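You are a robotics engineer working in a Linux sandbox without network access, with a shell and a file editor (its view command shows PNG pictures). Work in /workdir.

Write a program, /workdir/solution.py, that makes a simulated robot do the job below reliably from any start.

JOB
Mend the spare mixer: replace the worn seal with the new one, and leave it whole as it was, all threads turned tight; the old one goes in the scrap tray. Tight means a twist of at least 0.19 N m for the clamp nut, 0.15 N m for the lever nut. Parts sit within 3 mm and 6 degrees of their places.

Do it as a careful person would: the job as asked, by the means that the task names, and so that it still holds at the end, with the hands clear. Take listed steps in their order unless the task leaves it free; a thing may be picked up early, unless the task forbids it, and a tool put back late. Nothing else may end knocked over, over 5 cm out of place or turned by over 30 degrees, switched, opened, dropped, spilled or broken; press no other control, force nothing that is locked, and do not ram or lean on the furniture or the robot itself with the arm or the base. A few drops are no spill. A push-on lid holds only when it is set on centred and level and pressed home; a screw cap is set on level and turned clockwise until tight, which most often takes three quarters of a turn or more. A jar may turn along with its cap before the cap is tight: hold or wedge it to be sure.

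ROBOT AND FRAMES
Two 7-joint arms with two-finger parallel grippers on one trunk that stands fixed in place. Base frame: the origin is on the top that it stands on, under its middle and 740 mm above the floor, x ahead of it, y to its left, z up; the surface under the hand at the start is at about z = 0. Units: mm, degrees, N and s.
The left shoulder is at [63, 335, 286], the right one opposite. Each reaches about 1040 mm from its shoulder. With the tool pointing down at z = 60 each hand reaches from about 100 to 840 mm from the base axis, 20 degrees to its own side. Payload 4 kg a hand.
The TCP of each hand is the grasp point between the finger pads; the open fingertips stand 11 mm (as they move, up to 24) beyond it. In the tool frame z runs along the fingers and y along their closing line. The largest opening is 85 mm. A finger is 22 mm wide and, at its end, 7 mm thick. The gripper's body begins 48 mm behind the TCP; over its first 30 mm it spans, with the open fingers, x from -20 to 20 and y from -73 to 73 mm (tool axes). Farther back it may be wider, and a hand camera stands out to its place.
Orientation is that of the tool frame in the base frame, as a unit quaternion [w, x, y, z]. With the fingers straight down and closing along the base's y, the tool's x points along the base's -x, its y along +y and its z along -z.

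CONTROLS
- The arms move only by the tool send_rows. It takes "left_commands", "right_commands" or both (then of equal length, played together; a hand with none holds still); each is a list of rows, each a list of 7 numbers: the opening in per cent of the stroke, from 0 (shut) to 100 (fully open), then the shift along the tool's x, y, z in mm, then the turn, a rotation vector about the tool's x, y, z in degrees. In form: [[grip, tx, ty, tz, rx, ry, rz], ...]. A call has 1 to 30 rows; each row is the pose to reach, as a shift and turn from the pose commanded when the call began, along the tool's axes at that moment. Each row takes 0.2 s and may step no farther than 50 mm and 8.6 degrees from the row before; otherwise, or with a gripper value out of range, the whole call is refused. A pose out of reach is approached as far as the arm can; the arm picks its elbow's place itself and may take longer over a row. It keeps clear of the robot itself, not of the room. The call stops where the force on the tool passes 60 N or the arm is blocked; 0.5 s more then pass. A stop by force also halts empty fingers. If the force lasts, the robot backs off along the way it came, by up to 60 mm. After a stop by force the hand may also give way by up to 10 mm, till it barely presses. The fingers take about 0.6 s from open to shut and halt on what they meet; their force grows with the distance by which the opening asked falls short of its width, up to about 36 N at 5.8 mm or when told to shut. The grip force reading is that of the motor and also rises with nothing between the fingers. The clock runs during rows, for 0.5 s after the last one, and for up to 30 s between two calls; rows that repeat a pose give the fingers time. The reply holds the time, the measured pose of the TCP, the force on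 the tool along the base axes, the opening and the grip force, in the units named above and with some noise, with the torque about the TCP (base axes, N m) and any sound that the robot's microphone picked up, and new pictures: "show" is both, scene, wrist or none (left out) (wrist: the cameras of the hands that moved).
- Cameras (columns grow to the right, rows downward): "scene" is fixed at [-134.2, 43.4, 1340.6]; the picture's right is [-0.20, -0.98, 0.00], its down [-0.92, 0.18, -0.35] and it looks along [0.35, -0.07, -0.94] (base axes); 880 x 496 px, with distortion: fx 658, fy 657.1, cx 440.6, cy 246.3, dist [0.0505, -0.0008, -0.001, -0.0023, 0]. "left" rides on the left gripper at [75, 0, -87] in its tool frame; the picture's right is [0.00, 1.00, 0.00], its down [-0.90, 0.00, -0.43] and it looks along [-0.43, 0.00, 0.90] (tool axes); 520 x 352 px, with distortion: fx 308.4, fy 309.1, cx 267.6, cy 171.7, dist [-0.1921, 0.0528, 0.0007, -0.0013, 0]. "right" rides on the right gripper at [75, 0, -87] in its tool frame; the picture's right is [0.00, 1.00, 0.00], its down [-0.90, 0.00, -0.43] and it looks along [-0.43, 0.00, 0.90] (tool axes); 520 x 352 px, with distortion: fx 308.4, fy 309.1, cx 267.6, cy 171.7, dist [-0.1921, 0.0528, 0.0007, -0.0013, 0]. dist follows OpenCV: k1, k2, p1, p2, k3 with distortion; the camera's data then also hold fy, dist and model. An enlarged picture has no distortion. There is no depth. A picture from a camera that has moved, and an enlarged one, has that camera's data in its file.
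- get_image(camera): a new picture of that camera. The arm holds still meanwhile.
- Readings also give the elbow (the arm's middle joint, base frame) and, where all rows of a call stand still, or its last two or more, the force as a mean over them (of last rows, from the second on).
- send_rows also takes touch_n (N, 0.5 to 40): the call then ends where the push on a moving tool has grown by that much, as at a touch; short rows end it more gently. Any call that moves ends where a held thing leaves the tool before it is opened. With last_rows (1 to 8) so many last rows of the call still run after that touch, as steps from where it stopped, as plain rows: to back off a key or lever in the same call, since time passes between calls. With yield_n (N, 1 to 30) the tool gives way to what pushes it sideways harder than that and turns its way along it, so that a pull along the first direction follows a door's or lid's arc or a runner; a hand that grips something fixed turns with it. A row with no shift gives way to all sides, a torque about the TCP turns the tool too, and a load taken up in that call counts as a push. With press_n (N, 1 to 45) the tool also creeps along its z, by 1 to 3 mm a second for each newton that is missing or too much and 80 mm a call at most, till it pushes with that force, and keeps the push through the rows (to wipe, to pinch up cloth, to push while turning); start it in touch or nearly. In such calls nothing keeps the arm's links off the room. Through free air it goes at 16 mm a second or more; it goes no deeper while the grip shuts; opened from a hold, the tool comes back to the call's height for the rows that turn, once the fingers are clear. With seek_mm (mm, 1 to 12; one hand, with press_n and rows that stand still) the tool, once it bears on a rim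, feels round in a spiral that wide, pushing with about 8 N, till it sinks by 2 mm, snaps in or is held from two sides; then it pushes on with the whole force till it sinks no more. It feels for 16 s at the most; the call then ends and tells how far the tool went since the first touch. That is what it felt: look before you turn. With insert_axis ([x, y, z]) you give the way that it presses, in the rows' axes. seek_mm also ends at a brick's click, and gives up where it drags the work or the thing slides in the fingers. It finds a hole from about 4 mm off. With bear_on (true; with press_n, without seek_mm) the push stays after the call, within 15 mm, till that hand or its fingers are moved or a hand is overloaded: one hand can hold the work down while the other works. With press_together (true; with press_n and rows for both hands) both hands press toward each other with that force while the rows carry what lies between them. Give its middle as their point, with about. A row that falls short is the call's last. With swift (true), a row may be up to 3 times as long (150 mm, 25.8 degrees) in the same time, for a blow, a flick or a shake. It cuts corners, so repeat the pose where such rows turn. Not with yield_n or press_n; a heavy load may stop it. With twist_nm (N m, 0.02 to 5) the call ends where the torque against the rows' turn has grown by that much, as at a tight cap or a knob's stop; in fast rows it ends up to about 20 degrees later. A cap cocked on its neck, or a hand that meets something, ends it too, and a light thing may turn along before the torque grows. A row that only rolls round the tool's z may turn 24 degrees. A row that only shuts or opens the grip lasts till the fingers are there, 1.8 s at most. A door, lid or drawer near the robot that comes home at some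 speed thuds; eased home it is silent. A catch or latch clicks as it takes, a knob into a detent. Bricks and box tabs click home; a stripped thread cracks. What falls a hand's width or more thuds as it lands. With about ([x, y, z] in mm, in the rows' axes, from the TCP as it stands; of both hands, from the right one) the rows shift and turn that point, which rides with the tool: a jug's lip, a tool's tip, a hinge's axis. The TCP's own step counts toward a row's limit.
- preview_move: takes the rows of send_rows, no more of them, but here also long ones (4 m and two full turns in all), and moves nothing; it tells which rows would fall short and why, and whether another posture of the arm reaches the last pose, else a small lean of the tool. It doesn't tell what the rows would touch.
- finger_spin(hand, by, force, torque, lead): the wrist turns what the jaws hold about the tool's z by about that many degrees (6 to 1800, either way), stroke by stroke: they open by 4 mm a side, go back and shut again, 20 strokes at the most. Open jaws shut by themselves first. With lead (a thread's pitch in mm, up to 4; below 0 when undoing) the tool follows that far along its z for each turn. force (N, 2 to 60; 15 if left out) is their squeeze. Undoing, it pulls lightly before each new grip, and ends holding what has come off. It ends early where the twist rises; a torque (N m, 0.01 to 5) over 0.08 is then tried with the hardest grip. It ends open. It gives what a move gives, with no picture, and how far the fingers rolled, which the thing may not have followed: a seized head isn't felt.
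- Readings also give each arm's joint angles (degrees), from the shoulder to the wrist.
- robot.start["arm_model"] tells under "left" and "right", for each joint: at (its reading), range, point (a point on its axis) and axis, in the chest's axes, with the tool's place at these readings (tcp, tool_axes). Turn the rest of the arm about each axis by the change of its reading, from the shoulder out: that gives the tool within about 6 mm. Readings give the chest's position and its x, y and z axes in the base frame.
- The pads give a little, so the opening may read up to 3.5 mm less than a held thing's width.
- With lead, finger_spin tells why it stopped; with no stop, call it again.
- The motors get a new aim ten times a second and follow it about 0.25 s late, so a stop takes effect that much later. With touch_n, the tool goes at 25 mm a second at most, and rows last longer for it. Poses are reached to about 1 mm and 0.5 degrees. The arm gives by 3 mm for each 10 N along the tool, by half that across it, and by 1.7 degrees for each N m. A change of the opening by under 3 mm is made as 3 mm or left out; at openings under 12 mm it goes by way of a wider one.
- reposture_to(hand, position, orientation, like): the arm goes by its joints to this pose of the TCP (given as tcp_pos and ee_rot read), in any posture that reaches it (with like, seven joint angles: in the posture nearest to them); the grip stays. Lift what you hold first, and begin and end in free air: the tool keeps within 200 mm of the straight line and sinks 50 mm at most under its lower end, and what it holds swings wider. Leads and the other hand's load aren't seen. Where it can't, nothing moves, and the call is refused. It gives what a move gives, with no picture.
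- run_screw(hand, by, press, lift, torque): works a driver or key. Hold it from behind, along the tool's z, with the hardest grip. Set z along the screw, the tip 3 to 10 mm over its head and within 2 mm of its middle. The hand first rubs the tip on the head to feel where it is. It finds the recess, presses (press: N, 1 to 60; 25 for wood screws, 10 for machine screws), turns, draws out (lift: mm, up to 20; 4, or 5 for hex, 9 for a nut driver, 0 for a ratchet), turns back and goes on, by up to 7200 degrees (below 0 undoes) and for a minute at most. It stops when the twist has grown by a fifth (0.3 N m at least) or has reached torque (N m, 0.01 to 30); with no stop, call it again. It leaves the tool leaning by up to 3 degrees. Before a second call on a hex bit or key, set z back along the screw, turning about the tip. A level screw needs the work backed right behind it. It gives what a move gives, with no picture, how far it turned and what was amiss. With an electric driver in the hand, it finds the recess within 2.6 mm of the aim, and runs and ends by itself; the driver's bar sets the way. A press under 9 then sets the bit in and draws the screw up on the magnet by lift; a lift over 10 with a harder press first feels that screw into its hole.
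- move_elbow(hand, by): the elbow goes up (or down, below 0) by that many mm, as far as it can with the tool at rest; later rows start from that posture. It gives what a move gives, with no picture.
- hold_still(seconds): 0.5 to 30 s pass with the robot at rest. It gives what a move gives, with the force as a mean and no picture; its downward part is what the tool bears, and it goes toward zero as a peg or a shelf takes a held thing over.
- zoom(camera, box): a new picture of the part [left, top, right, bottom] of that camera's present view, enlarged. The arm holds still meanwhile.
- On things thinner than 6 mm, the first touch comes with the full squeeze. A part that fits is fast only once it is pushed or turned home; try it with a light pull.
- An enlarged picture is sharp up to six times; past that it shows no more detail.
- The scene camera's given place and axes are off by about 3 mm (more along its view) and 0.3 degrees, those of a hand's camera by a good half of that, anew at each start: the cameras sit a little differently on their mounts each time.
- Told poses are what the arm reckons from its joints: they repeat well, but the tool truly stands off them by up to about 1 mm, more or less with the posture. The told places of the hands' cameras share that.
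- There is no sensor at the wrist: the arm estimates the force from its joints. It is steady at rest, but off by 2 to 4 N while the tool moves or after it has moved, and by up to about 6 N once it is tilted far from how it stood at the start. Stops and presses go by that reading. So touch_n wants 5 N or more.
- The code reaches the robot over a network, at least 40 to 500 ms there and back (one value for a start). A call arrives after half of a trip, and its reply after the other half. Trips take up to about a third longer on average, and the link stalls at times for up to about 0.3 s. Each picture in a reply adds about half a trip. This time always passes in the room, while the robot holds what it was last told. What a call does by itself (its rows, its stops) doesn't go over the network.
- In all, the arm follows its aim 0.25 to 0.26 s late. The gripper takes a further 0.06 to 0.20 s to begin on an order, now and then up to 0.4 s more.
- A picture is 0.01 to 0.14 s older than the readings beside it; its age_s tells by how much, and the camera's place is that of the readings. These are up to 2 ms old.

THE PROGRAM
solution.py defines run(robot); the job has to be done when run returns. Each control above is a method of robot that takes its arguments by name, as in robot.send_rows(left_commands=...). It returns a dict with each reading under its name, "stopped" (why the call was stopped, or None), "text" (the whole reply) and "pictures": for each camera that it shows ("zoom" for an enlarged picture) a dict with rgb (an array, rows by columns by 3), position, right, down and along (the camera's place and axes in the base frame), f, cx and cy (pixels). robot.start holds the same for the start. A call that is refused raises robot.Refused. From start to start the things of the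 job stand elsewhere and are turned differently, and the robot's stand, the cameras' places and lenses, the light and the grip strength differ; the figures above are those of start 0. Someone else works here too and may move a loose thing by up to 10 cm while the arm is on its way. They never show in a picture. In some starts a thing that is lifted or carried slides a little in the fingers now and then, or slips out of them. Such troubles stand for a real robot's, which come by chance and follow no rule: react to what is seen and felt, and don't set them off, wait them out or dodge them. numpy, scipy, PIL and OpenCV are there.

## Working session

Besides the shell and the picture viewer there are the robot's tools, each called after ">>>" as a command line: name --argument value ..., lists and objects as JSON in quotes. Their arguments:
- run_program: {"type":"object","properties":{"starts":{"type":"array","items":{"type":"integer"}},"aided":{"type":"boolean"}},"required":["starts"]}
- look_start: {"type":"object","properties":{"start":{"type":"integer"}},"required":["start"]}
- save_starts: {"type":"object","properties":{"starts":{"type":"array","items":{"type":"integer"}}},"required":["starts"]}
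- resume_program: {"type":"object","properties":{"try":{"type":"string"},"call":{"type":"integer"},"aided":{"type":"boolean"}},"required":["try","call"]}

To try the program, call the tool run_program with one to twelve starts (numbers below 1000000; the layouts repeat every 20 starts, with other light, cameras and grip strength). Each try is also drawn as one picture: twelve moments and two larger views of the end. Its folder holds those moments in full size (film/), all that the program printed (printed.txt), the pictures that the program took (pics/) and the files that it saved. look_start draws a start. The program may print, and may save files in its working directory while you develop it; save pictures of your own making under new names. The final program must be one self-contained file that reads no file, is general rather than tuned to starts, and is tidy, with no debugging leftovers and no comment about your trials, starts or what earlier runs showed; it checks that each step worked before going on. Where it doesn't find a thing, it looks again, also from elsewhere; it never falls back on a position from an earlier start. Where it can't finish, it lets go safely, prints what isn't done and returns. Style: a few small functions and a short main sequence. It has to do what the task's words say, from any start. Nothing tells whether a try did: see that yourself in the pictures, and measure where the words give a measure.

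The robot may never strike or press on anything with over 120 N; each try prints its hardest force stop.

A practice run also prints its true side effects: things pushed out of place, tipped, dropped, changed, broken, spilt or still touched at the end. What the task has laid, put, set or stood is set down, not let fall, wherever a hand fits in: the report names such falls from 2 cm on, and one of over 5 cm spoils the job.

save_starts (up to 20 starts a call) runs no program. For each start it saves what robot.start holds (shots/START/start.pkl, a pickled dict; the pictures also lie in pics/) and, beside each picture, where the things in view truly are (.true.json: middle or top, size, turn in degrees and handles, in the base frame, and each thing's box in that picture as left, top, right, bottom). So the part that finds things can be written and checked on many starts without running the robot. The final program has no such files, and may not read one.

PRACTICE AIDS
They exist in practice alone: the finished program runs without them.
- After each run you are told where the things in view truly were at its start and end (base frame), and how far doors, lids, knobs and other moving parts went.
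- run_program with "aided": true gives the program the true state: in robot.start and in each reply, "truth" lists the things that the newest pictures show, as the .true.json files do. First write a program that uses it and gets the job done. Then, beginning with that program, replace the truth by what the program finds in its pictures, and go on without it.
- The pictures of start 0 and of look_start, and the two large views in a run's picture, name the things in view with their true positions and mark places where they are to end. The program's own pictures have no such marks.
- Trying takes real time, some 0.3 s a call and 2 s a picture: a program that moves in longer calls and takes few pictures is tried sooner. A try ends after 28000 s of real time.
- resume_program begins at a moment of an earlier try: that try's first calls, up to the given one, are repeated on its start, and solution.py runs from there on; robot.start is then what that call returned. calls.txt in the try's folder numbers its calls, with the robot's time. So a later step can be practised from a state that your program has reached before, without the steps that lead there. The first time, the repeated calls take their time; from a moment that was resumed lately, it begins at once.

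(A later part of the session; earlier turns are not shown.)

View /tmp/m.png

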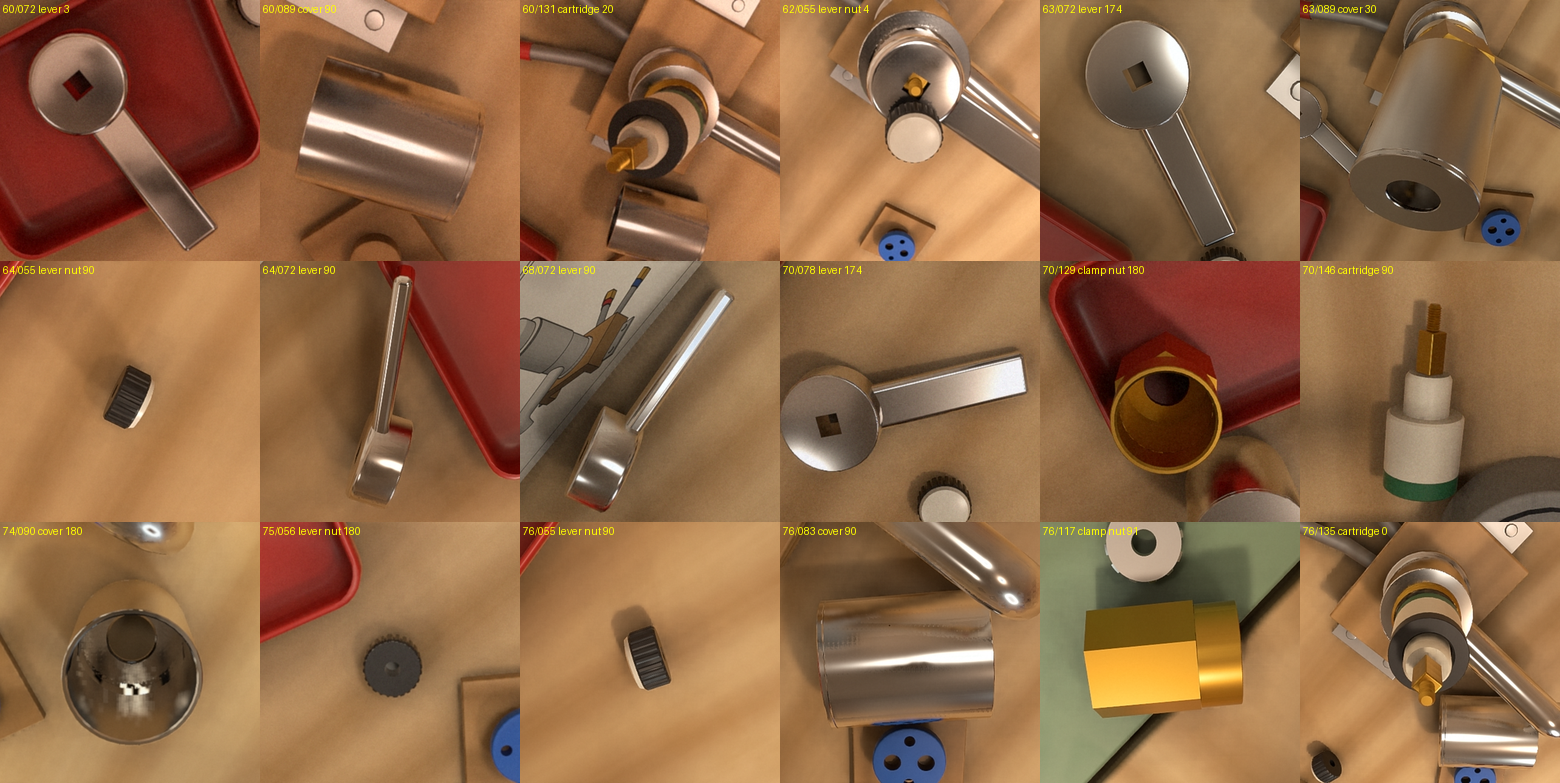

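```bash
cd /workdir && cat core.py
```

```text
"""Mends the mixer tap: strips it down to the worn seal, scraps that, fits the new one and rebuilds the tap.

Units are mm, degrees and N, in the base frame. A pose is (x, y, z of the foot, yaw, lean about x, lean about y).
A hand's heading is the direction in which its camera stands out.
"""
import copy
from dataclasses import dataclass, replace

import cv2
import numpy as np
from scipy.spatial.transform import Rotation

RNG = np.random.default_rng(0)
FLIP = np.diag([1.0, -1.0, -1.0])  # between the tool's axes and the hand's, whose z points up
UP = np.array([0.0, 0.0, 1.0])
OPEN = 85


class Trouble(Exception):
    """A step did not work."""


class Slipped(Trouble):
    """The held part has left the fingers."""


# ---------------------------------------------------------------- geometry

def wrap(angle, period=360):
    return (angle + period / 2) % period - period / 2


def unit(angle):
    return np.array([np.cos(np.radians(angle)), np.sin(np.radians(angle)), 0.0])


def bearing(vector):
    return np.degrees(np.arctan2(vector[1], vector[0]))


def apart(a, b):
    return np.hypot(a[0] - b[0], a[1] - b[1])


def turn(vector):
    return Rotation.from_rotvec(vector, degrees=True).as_matrix()


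def axes_of(poses):
    return Rotation.from_euler("zxy", poses[..., 3:], degrees=True).as_matrix()


def fingertips(width):
    """How far the fingertips stand beyond the TCP at an opening."""
    return 57.15 * np.sqrt(1 - (width / 114.3 - 0.089) ** 2) - 32.6


# ---------------------------------------------------------------- the parts
# An outline holds points on a part's edges, the way each edge runs, and the side from which it can be seen.

def ring(radius, z, x=0, y=0, side=0):
    out = np.array([unit(a) for a in np.linspace(0, 360, int(18 + 2.5 * radius), endpoint=False)])
    return np.array([radius * out + [x, y, z], 0.2 * np.cross(out, UP), side * out])


def line(a, b, count, side=(0, 0, 0)):
    run = np.subtract(b, a)
    points = a + np.outer((np.arange(count) + 0.5) / count, run)
    return np.array([points, 0 * points + 0.2 * run / np.linalg.norm(run), 0 * points + side])


def join(*pieces):
    return np.concatenate(pieces, axis=1)


def polygon(sides, across, z, count):
    corners = [across / 2 / np.cos(np.pi / sides) * unit(90 + (k + 0.5) * 360 / sides) + z * UP
               for k in range(sides + 1)]
    return join(*(line(a, b, count) for a, b in zip(corners, corners[1:])))


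def is_blue(r, g, b):
    return (b > 1.15 * r + 5) & (b > g)


def is_red(r, g, b):
    return (r > 2.2 * g) & (r > 2.2 * b) & (r > 40)


@dataclass(eq=False)
class Part:
    name: str
    outline: np.ndarray
    width: float
    height: float
    tips: float = 0      # height of the fingertips over its foot when it is gripped
    seat: float = 0      # height of its foot on the mixer
    period: float = 0    # the turn after which it looks the same; 0 for a round part
    flats: float = 0     # the turn between two ways to grip it; 0 for any way
    pitch: float = 0
    turns: float = 0
    tint: object = None  # a test for the colour of its middle

    @property
    def grip(self):
        """Height of the TCP over its foot when it is gripped."""
        return self.tips + fingertips(self.width)


SEAL = join(ring(17.2, 7), ring(17.2, 0, side=1), ring(4, 7, x=8), ring(4, 7, x=-8),
            ring(2.6, 7, y=10.9), ring(2.6, 7, y=-10.9))
STEM = join(polygon(4, 8.8, 72, 8), *(line(6.2 * unit(a) + 55 * UP, 6.2 * unit(a) + 71 * UP, 8, unit(a))
                                      for a in (45, 135, 225, 315)))
LEVER_NUT = Part("lever nut", join(ring(11.9, 14.2), ring(11.9, 14.2), ring(12, 0.7, side=1)),
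                 25, 15, tips=1.5, seat=167, pitch=1, turns=6.1)
LEVER = Part("lever", join(ring(21, 19, side=-1), ring(21, 19, side=-1), ring(21, -0.5, side=1), polygon(4, 9.4, 20, 10),
                           *(line((24, y, 17), (80, y, 26), 20) for y in (-9.5, 9.5))),
             42, 20, tips=3, seat=147, period=360, flats=180)
COVER = Part("cover", join(ring(27.3, 70), ring(11.7, 70), ring(27.5, 0, side=1)), 55, 70, tips=40, seat=76)
CLAMP_NUT = Part("clamp nut", join(polygon(6, 43.2, 63.5, 12), ring(11.2, 63.5), ring(22, 0.3, side=1)),
                 44, 64, tips=36, seat=78.5, period=60, flats=60, pitch=1.5, turns=3)
CARTRIDGE = Part("cartridge", join(ring(17.6, 44), ring(17.6, 36, side=1), ring(17.5, 8.3, side=1),
                                   ring(17.5, 0.2, side=1), ring(9.3, 54.3), STEM),
                 35, 83, tips=17, seat=93, period=90)
WORN_SEAL = Part("worn seal", SEAL, 35, 7, tips=1, seat=86, period=180)
NEW_SEAL = Part("new seal", SEAL, 35, 7, tips=1, seat=86, period=180, tint=is_blue)
BOSS = Part("seal's seat", join(ring(17.8, 10), ring(25.9, 0.3), ring(3.5, 10, x=8), ring(3.5, 10, x=-8)),
            52, 10, seat=76, period=180)
TRAY = Part("scrap tray", join(*(line((-52, y, 26), (52, y, 26), 24) for y in (-47, 47)),
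                               *(line((x, -35, 26), (x, 35, 26), 18) for x in (-64.5, 64.5))),
            130, 4, period=180, tint=is_red)
MIXER_TOP = Part("mixer", join(ring(11.9, 14.2), ring(11.9, 14.2), ring(21, -1, side=-1), ring(27.3, -21, side=1)),
                 55, 15, seat=167)
PINS_TOP, STUD_TOP, STAND_TOP, TRAY_FLOOR = 101, 177, 18, 4


def squashed(seal, yaw, share):
    """A seal as it looks between the fingers."""
    across = unit(90 - yaw)
    return replace(seal, outline=seal.outline @ (np.eye(3) + (share - 1) * np.outer(across, across)))


def stroke(part):
    """How far the wrist turns a nut with one grip."""
    return 0 if not part.pitch else 180 if part.flats else 240


# ---------------------------------------------------------------- seeing

class View:
    """A picture with its camera, and for each direction a map of the distance to the next edge that runs that way."""
    WAYS = 12

    def __init__(self, picture, mount):
        self.rgb = picture["rgb"]
        self.lens = (picture["f"], picture.get("fy", picture["f"]), picture["cx"], picture["cy"],
                     picture.get("dist", [0] * 5))
        self.axes = np.array([picture["right"], picture["down"], picture["along"]], float).T
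        self.eye = np.array(picture["position"], float) + mount
        soft = cv2.GaussianBlur(np.log(self.rgb.astype(np.float32) + 70), (0, 0), 0.9) * 1000
        gx, gy = cv2.Sobel(soft, -1, 1, 0), cv2.Sobel(soft, -1, 0, 1)
        channel = np.hypot(gx, gy).argmax(2)[..., None]
        gx, gy = (np.take_along_axis(g, channel, 2)[..., 0] for g in (gx, gy))
        self.slope = np.hypot(gx, gy)
        low = max(45, 2.5 * np.median(self.slope))
        edges = cv2.Canny(gx.astype(np.int16), gy.astype(np.int16), low, 1.5 * low, L2gradient=True)
        _, label, stats, _ = cv2.connectedComponentsWithStats(edges)
        edges = (edges > 0) & (stats[label, cv2.CC_STAT_AREA] >= 12)
        way = np.degrees(np.arctan2(gx, -gy))
        sorts = (edges & (abs(wrap(way - 180 * k / self.WAYS, 180)) < 16) for k in range(self.WAYS))
        self.gaps = np.stack([cv2.distanceTransform(np.uint8(~sort), cv2.DIST_L2, 5) for sort in sorts])

    def within(self, origin, axes):
        """The same view, told in another frame."""
        other = copy.copy(self)
        other.eye, other.axes = (self.eye - origin) @ axes, axes.T @ self.axes
        return other

    def pixels(self, points):
        fx, fy, cx, cy, (k1, k2, p1, p2, k3) = self.lens
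        seen = (points - self.eye) @ self.axes
        x, y = (seen[..., i] / np.maximum(seen[..., 2], 1) for i in (0, 1))
        r2 = x * x + y * y
        if k1:
            bend = 1 + r2 * (k1 + r2 * (k2 + r2 * k3))
            x, y = (x * bend + 2 * p1 * x * y + p2 * (r2 + 2 * x * x),
                    y * bend + 2 * p2 * x * y + p1 * (r2 + 2 * y * y))
        u, v = cx + fx * x, cy + fy * y
        rows, columns = self.slope.shape
        return u, v, (u > 0) & (u < columns - 1) & (v > 0) & (v < rows - 1) & (r2 < 2)

    def sample(self, image, points):
        """The image's values where the points show, and whether they show."""
        u, v, inside = self.pixels(points)
        return image[np.rint(v * inside).astype(int), np.rint(u * inside).astype(int)], inside

    def match(self, outline, poses, slack):
        """For each pose, the share of the outline that lies within about `slack` mm of an edge."""
        points, ahead, side = outline[:, None] @ axes_of(poses).transpose(0, 2, 1)
        points += poses[:, None, :3]
        u, v, inside = self.pixels(points)
        u2, v2, _ = self.pixels(points + ahead)
        way = np.rint(np.arctan2(v2 - v, u2 - u) * self.WAYS / np.pi).astype(int) % self.WAYS
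        gap = self.gaps[way, np.rint(v * inside).astype(int), np.rint(u * inside).astype(int)]
        facing = np.einsum("pni,pni->pn", side, self.eye - points) >= 0
        pixel = np.linalg.norm(self.eye - poses[:, :3], axis=1)[:, None] / self.lens[0]
        hit = np.exp(-0.5 * gap ** 2 / (0.8 + (slack / pixel) ** 2))
        return (hit * inside * facing).sum(1) / np.maximum(facing.sum(1), 1)

    def refine(self, outline, pose, spread, low=-np.inf, high=np.inf):
        """Closes in on the best pose nearby, with an ever tighter cloud of trial poses."""
        cloud = np.diag(np.square(spread))
        for step in range(14):
            poses = np.clip(RNG.multivariate_normal(pose, cloud, 160), low, high)
            best = poses[np.argsort(-self.match(outline, poses, max(0.12, 0.8 * 0.7 ** step)))[:20]]
            cloud = 0.2 * cloud + 0.8 * (best - pose).T @ (best - pose) / len(best)
            pose = best.mean(0)
        return self.match(outline, pose[None], 0.25)[0], pose

    def find(self, part, guess, reach, tries=3):
        """The best fits of a part within `reach` of a guessed pose, as (score, pose), the best first."""
        steps = np.array([2.5, 2.5, 3, min(10, 250 / np.abs(part.outline[0, :, :2]).max()), 5, 5])
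        low, high = np.subtract(guess, reach), np.add(guess, reach)
        reach = np.minimum(reach, [np.inf, np.inf, np.inf, part.period / 2, 90, 90])
        ticks = [g + s * np.arange(-(r // s), r // s + 1) for g, r, s in zip(guess, reach, steps)]
        places = np.stack(np.meshgrid(*ticks[:3]), -1).reshape(-1, 3)
        colour, keep = self.sample(self.rgb, places + part.height * UP)
        places = places[keep & part.tint(*colour.T.astype(float))] if part.tint else places[keep]
        angles = np.stack(np.meshgrid(*ticks[3:]), -1).reshape(-1, 3)
        poses = np.c_[np.repeat(places, len(angles), 0), np.tile(angles, (len(places), 1))]
        if not len(poses):
            return [(0, np.array(guess, float))]
        sparse = part.outline[:, ::4 if len(poses) > 3000 else 1]
        score = np.concatenate([self.match(sparse, poses[i:i + 2000], 1.0) for i in range(0, len(poses), 2000)])
        fits = []
        while len(fits) < tries and score.max() > 0:
            pose = poses[score.argmax()]
            fits.append(self.refine(part.outline, pose, np.minimum(reach, 0.6 * steps), low, high))
            score[(abs(poses - pose) < 1.5 * steps).all(1)] = 0
        return sorted(fits, key=lambda fit: -fit[0]) or [(0, np.array(guess, float))]


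def cluttered(views):
    """Places that no view shows as bare table, along the borders of the bare parts."""
    grid = np.stack(np.meshgrid(np.arange(0, 800, 5.0), np.arange(-500, 700, 5.0), [0.0], indexing="ij"), -1)[:, :, 0]
    bare = np.zeros(grid.shape[:2], np.uint8)
    for view in views:
        logs = np.log(cv2.blur(view.rgb, (3, 3)) + 5.0)
        hue = np.dstack([logs[..., 0] - logs[..., 1], logs[..., 1] - logs[..., 2]])
        wood = np.linalg.norm(hue - np.median(hue[:len(hue) // 2], (0, 1)), axis=2) < 0.2
        wood &= view.slope < max(150, 5 * np.median(view.slope))
        shown, inside = view.sample(cv2.erode(np.uint8(wood), np.ones((3, 3))), grid)
        bare |= shown & inside
    bare = cv2.medianBlur(bare, 3)
    border = (cv2.dilate(bare, np.ones((3, 3))) > bare) & (np.indices(bare.shape).sum(0) % 2 == 0)
    return grid[border][:, :2], grid[::2, ::2][bare[::2, ::2] > 0]


# ---------------------------------------------------------------- moving

class Arm:
    """Steers one hand, or the part that it holds: `to` plans a stretch of the way and `run` drives what is planned."""

    def __init__(self, robot, side):
        self.robot, self.side, self.sign = robot, side, 1 if side == "left" else -1
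        self.shoulder = np.add(robot.start["arm_model"][side]["point"][1], robot.start["chest position"])
        self.reply, self.width = robot.start, OPEN
        self.picture = robot.start["pictures"][side]
        self.start = self.measured()
        self.mount = np.zeros(3)  # how far the camera sits off its told place, in the hand's axes
        self.believe(*self.start, 0)
        self.let_go()

    def reading(self, name):
        return self.reply[f"{self.side}_{name}"]

    def measured(self):
        w, x, y, z = self.reading("ee_rot")
        return np.array(self.reading("tcp_pos"), float), Rotation.from_quat([x, y, z, w]).as_matrix() @ FLIP

    def believe(self, place, axes, near):
        """Takes this as the commanded pose. The heading counts on past a full turn, from `near`."""
        self.heading = near + wrap(bearing(axes[:, 0]) - near)
        lean = Rotation.from_matrix(turn(-self.heading * UP) @ axes).as_rotvec(degrees=True)
        self.path = [(self.width, place, self.heading, lean)]

    def let_go(self):
        self.offset, self.level, self.holding = np.zeros(3), np.zeros(3), False

    def steer(self, pose):
        """From now on places are those of the held part's foot, which is kept upright. `pose` is in the hand's axes."""
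        self.offset, self.level, self.holding = pose[:3], -np.array([*pose[4:], 0.0]), True

    @property
    def place(self):
        place, axes = self.measured()
        return place + axes @ self.offset

    def easy(self, place):
        """The heading that leaves the wrist in the middle of its range."""
        return bearing(place[:2] - self.shoulder[:2])

    def to(self, xy=None, z=None, heading=None, width=None, pace=35, roll=23):
        _, place, heading0, lean0 = self.path[-1]
        start = place + turn(heading0 * UP) @ turn(lean0) @ self.offset
        goal = np.array([*(start if xy is None else xy)[:2], start[2] if z is None else z])
        swing = 0 if heading is None else heading - heading0
        self.width = self.width if width is None else min(width, OPEN)
        if self.level.any() or np.linalg.norm(goal - start) > 0.015 * abs(swing):
            roll = min(roll, 7.4)  # only a pure roll may be fast
        count = int(np.ceil(max(1, np.linalg.norm(goal - start) / pace, abs(swing) / roll,
                                np.linalg.norm(self.level - lean0) / 4)))
        for share in np.arange(1, count + 1) / count:
            way, lean = heading0 + share * swing, lean0 + share * (self.level - lean0)
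            place = start + share * (goal - start) - turn(way * UP) @ turn(lean) @ self.offset
< truncated lines 317-403 >
...__(self, robot):
        self.robot = robot
        self.left, self.right = Arm(robot, "left"), Arm(robot, "right")
        self.arm = self.left
        self.axes = {}     # the mixer's axis, as each arm reckons it
        self.spout = 0     # the direction of the spout and the lever
        self.top = 182     # the height of what stands on the mixer
        self.loose = {}    # the poses of the things on the table
        self.held_yaw = 0  # the held part's yaw against the hand's heading

    @property
    def axis(self):
        return self.axes[self.arm.side]

    # -------- getting about

    def travel(self, xy, heading=None, width=None):
        """Goes over to a place, high enough to pass the mixer and all that lies on the table."""
        arm = self.arm
        z = self.top + (15 if arm.holding else 15 + fingertips(arm.width))
        if arm.place[2] < z - 3:
            arm.to(z=z)
        heading = arm.easy(xy) if heading is None else heading
        if abs(heading - arm.heading) > 60:
            arm.to(heading=heading)
        arm.to(xy, max(z, arm.place[2]), heading, width).to(z=z).run()

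    def use(self, arm):
        """Sends the other arm to its rest and brings this one in."""
        if arm is not self.arm:
            self.arm.to(z=300, width=OPEN).run()
            self.arm.straighten(np.array(RESTS[self.arm.side], float))
            arm.straighten(np.array([*self.axis, 330.0]))
            guess, self.arm = self.axis, arm
            if arm.side not in self.axes:
                self.calibrate(BOSS, guess)

    def obstacles(self, without=None):
        """Discs (x, y, radius, top) for all that a hand has to stay clear of."""
        discs = [(0, 0, 150, 1000), (*self.axis, 30, self.top), (*self.axis, 75, 45)]
        discs += [(*(self.axis + d * unit(self.spout)[:2]), 12, 75) for d in range(40, 121, 20)]
        for part, pose in self.loose.items():
            along, across = unit(pose[3])[:2], unit(pose[3] + 90)[:2]
            if part is TRAY:
                discs += [(*(pose[:2] + x * along + y * across), 28, 26) for x in (-42, 0, 42) for y in (-24, 24)]
            elif part is not without:
                discs += [(*pose[:2], 40 if part is NEW_SEAL else part.width / 2 + 3, pose[2] + part.height)]
                discs += [(*(pose[:2] + d * along), 12, 30) for d in (40, 60, 80) if part is LEVER]
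        return np.array(discs + [(*xy, 3, 280) for xy in self.clutter])

    # -------- finding things

    def survey(self):
        """Finds the mixer, the new seal, the tray and the bare table."""
        self.right.straighten(np.array(RESTS["right"], float))
        self.left.straighten(np.array(LOOKOUTS[0], float))
        views, found = [], {}
        for count, place in enumerate(LOOKOUTS):
            if count >= 3 and len(found) == 3:
                break
            self.arm.to(place, place[2], min(-45, self.arm.easy(np.array(place)))).run()
            views.append(self.arm.look())
            for part, z in ((MIXER_TOP, MIXER_TOP.seat), (NEW_SEAL, STAND_TOP), (TRAY, 0)):
                pose = None if part in found else self.spot(views[-1], part, [350, 0, z, 0, 0, 0], 350)
                if pose is not None:
                    found[part] = pose
        for part in (MIXER_TOP, NEW_SEAL, TRAY):
            if part not in found:
                raise Trouble(f"the {part.name} was not found")
        self.calibrate(LEVER_NUT, found.pop(MIXER_TOP)[:2])
        self.spout = self.inspect(LEVER, 180)[3]
        self.loose, self.clutter = found, []
        borders, self.bare = cluttered(views)
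        known = self.obstacles()
        self.clutter = [xy for xy in borders if (np.linalg.norm(known[:, :2] - xy, axis=1) > known[:, 2] + 35).all()]

    def spot(self, view, part, guess, reach):
        """Seeks a part in a wide view and checks it in an enlarged one."""
        for score, pose in view.find(part, guess, [reach, reach, 0, 180, 0, 0], tries=8)[:3]:
            if score > 0.3 and part is not TRAY:
                score, pose = self.close_up(part, pose).find(part, pose, [5, 5, 0, 20, 0, 0])[0]
            if score > 0.5:
                return pose

    def close_up(self, part, pose):
        return self.arm.look(pose[:3] + 0.7 * part.height * UP, max(32, 0.7 * part.height, 1.1 * part.width))

    def calibrate(self, part, guess):
        """Looks at a part on the mixer from three sides, which gives the mixer's axis and the camera's true place."""
        arm, sides, seen = self.arm, [], []
        self.travel(guess)
        for swing in (-110, 0, 110):
            arm.to(guess, self.top + 43).to(heading=arm.easy(guess) + swing).run()
            view = arm.look(np.array([*guess, part.seat + part.height]), 0.7 * part.width + 12)
            score, pose = view.find(part, [*guess, part.seat, self.spout, 0, 0], [10, 10, 6, 5, 0, 0])[0]
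            if score < 0.45:
                raise Trouble(f"the {part.name} is not where it seemed to be")
            sides.append(np.c_[np.eye(3, 2), -arm.measured()[1]])
            seen.append(pose[:3] - part.seat * UP)
        fit = np.linalg.lstsq(np.vstack(sides), np.hstack(seen), rcond=None)[0]
        self.axes[arm.side], arm.mount = fit[:2], fit[2:]

    def inspect(self, part, yaws=15):
        """The pose of a part on the mixer, or None where it isn't there."""
        arm = self.arm
        arm.to(self.axis, self.top + 40).to(heading=arm.easy(self.axis), width=OPEN).run()
        seat = np.array([*self.axis, part.seat, self.spout, 0, 0])
        score, pose = self.close_up(part, seat).find(part, seat, [1.5, 1.5, 6, yaws, 0, 0])[0]
        return pose if score > 0.35 else None

    def locate(self, part):
        """Finds a thing on the table anew, from over its last known place or else from around that."""
        last = self.loose[part]
        for shift in [np.zeros(3)] + [70 * unit(a) for a in (0, 120, 240)]:
            heading = self.arm.easy(last)
            self.travel(last[:3] + 30 * unit(heading) + shift, heading)
            view = self.arm.look()
            for reach in (10, 130):
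                pose = self.spot(view, part, last, reach)
                if pose is not None:
                    pose[3] = last[3] + wrap(pose[3] - last[3], part.period or 360)
                    self.loose[part] = pose
                    return pose
        raise Trouble(f"the {part.name} was not found again")

    def measure_hold(self, part):
        """Sees how the part sits in the fingers, and has the arm steer by that."""
        arm = self.arm
        guess = [0, 0, arm.offset[2], self.held_yaw, 0, 0]
        view = arm.look(arm.place + 0.6 * part.height * UP, max(0.7 * part.width + 4, 0.55 * part.height))
        view = view.within(*arm.measured())
        soft = part.outline is SEAL
        shapes = [squashed(part, self.held_yaw, share) for share in (1, 0.97, 0.95, 0.93)] if soft else [part]
        fits = [(*view.find(shape, guess, [8, 2, 12, 10, 4.9 if soft else 0.4, 15])[0], shape) for shape in shapes]
        score, pose, shape = max(fits, key=lambda fit: fit[0])
        if score < 0.35:
            raise Trouble(f"the {part.name} is not seen in the fingers")
        if abs(pose[2] - guess[2]) < 2.5 and abs(pose[5]) < 2.5:  # it has not slid, so its height is known
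            pose = view.find(shape, [*pose[:2], guess[2], *pose[3:5], 0], [3, 1, 0, 2, 1, 0])[0][1]
        arm.steer(pose)
        self.held_yaw = pose[3]

    # -------- handling

    def close_on(self, part, foot, yaw):
        arm = self.arm
        arm.to(width=0).run()
        if abs(arm.reading("opening") - part.width + 1) > 3.5:
            raise Trouble(f"the fingers did not get the {part.name}")
        self.held_yaw = wrap(yaw - arm.heading)
        arm.steer(np.array([0, 0, foot - arm.measured()[0][2], 0, 0, 0.0]))

    def release(self, part):
        self.arm.let_go()
        self.arm.path = self.arm.path[:1]
        self.arm.to(width=part.width + 14).run()

    def take_off(self, part):
        """Takes a part off the mixer and lifts it clear."""
        arm = self.arm
        self.travel(self.axis, width=OPEN)
        pose = self.inspect(part, 30)
        if pose is None:
            raise Trouble(f"the {part.name} is not seen on the mixer")
        heading = arm.easy(self.axis) - stroke(part) / 2
        if part is LEVER:
            heading += wrap(pose[3] + 180 - heading)
        elif part.flats:
            heading += wrap(pose[3] - heading, part.flats)
        arm.to(heading=heading, width=part.width + 14).run()
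        arm.to(self.axis, part.seat + part.grip, pace=12).run()
        if part.pitch:
            self.unscrew(part)
        self.close_on(part, arm.place[2] - part.grip if part.pitch else part.seat, pose[3] + stroke(part))
        self.top = PINS_TOP if part.seat < PINS_TOP - 7 and part.width == 35 else STUD_TOP
        arm.to(z=part.seat + 25, pace=4).to(z=self.top + 15, pace=15).run()

    def unscrew(self, part):
        """Undoes a nut stroke by stroke, till a light pull lifts it."""
        arm, start, z = self.arm, self.arm.heading, part.seat + part.grip
        for count in range(1, 30):
            z = min(z + part.pitch * stroke(part) / 360, part.seat + part.grip + part.pitch * part.turns)
            arm.to(width=0).to(self.axis, z, start + stroke(part)).run()
            if count * stroke(part) > 360 * part.turns + 60 and not arm.to(z=z + 8, pace=4).run(touch_n=7):
                return
            arm.to(self.axis, z, width=part.width + 14).to(heading=start).run()
        raise Trouble(f"the {part.name} does not come off")

    def set_down(self, part, place, heading):
        """Carries the held part to a place on the table or in the tray and sets it down by touch."""
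        arm = self.arm
        self.travel(place, heading)
        arm.to(z=place[2] + 40).run()
        self.measure_hold(part)
        arm.to(place, place[2] + 8, heading, pace=15).run()
        for _ in range(3):
            arm.to(place, place[2] - 8, pace=4).run(touch_n=6)
            if arm.place[2] < place[2] + 2.5:
                break
        else:
            raise Trouble(f"the {part.name} does not get down")
        self.loose[part] = np.array([*arm.place[:2], place[2], arm.heading + self.held_yaw, 0, 0])
        self.release(part)
        arm.to(z=place[2] + part.height + 30, pace=15).run()

    def park(self, part):
        """Sets the held part on bare table, with room around it and in easy reach."""
        reach = np.linalg.norm(self.bare[:, :2] - self.arm.shoulder[:2], axis=1)
        ahead, aside = (self.bare[:, :2] - self.axis).T
        places = self.bare[(reach > 300) & (reach < 600) & (aside > 100) & (ahead < 180)]
        heading = wrap(self.spout + 180)
        gaps = room(part, places, heading, self.obstacles())
        if not len(places) or gaps.max() < 5:
            raise Trouble(f"there is no room for the {part.name}")
        merit = np.minimum(gaps, 35) - 0.04 * np.linalg.norm(places[:, :2] - self.axis, axis=1)
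        self.set_down(part, places[merit.argmax()], heading)

    def scrap(self):
        tray = self.locate(TRAY)
        easy = self.arm.easy(tray)
        self.set_down(WORN_SEAL, np.array([*tray[:2], TRAY_FLOOR]), easy + wrap(tray[3] + 90 - easy, 180))
        del self.loose[WORN_SEAL]

    def pick(self, part):
        """Picks a part up from the table, from the side that leaves the fingers most room."""
        reach = apart(self.loose[part], self.left.shoulder)
        self.use(self.left if 300 < reach < 660 else self.right)
        arm = self.arm
        arm.to(width=OPEN)
        pose = self.locate(part)
        easy, step = arm.easy(pose), 360 if part is LEVER else part.flats or 15
        ways = easy + wrap(pose[3] + 180 + np.arange(0, 360, step) - easy)
        obstacles = self.obstacles(without=part)
        heading = max(ways, key=lambda way: min(room(part, pose[None, :3], way, obstacles)[0], 20) - abs(way - easy) / 15)
        self.travel(pose, heading)
        arm.to(z=pose[2] + max(part.height + 40, part.grip + 30)).run()
        score, pose = self.close_up(part, pose).find(part, pose, [8, 8, 0, 10, 0, 0])[0]
        if score < 0.4:
            raise Trouble(f"the {part.name} is no longer there")
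        heading += wrap(pose[3] - heading, part.flats) if part.flats else 0
        arm.to(pose, heading=heading, width=part.width + 14).to(z=pose[2] + part.grip, pace=12).run()
        self.close_on(part, *pose[2:4])
        del self.loose[part]
        arm.to(z=pose[2] + 30, pace=10).run()

    def put_on(self, part):
        """Sets the held part onto the mixer, by sight and then by touch."""
        arm, easy = self.arm, self.arm.easy(self.axis)

        def heading():
            if part.pitch:
                return easy + stroke(part) / 2
            return easy + wrap(self.spout - self.held_yaw - easy, 180 if part is NEW_SEAL else 360) if part.period else easy

        self.travel(self.axis, heading())
        self.measure_hold(part)
        arm.to(self.axis, self.top + 4, heading(), pace=10).run()
        rest = part.seat + part.pitch * part.turns
        for attempt in range(4):
            if attempt < 2:
                arm.to(self.axis, rest - 8, pace=4).run(touch_n=7 + 3 * attempt)
            else:
                arm.press(10, seek_mm=3 + attempt)
            if arm.place[2] < rest + 2:
                break
        else:
            raise Trouble(f"the {part.name} does not go on")
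        if part.pitch:
            self.screw_on(part)
        elif part is COVER:
            arm.to(z=rest - 12, pace=2).run(touch_n=25)
        self.release(part)
        self.top = max(self.top, part.seat + part.height)
        arm.to(z=self.top + 40, pace=15).run()
        self.inspect(part, 30)

    def screw_on(self, part):
        """Runs a nut down stroke by stroke and turns it tight."""
        arm, start = self.arm, self.arm.heading
        z = part.seat + part.pitch * part.turns
        for count in range(int(np.ceil((part.turns + 0.5) * 360 / stroke(part)))):
            if count:
                self.release(part)
                arm.to(self.axis, z + part.grip, start).run()
                self.close_on(part, z, 0)
            z = max(part.seat, z - part.pitch * stroke(part) / 360)
            if arm.to(None, z - 0.5, start - stroke(part), roll=15).run(twist_nm=0.5):
                break
        arm.reply = self.robot.finger_spin(hand=arm.side, by=45, force=60, lead=part.pitch, torque=0.3 if part is CLAMP_NUT else 0.22)
        arm.believe(*arm.measured(), arm.heading)


def run(robot):
    job = Job(robot)
    job.survey()
    for part in (LEVER_NUT, LEVER, COVER, CLAMP_NUT, CARTRIDGE):
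        job.take_off(part)
        job.park(part)
    job.take_off(WORN_SEAL)
    job.scrap()
    for part in (NEW_SEAL, CARTRIDGE, CLAMP_NUT, COVER, LEVER, LEVER_NUT):
        job.pick(part)
        job.put_on(part)
    job.arm.to(z=320).run()
```

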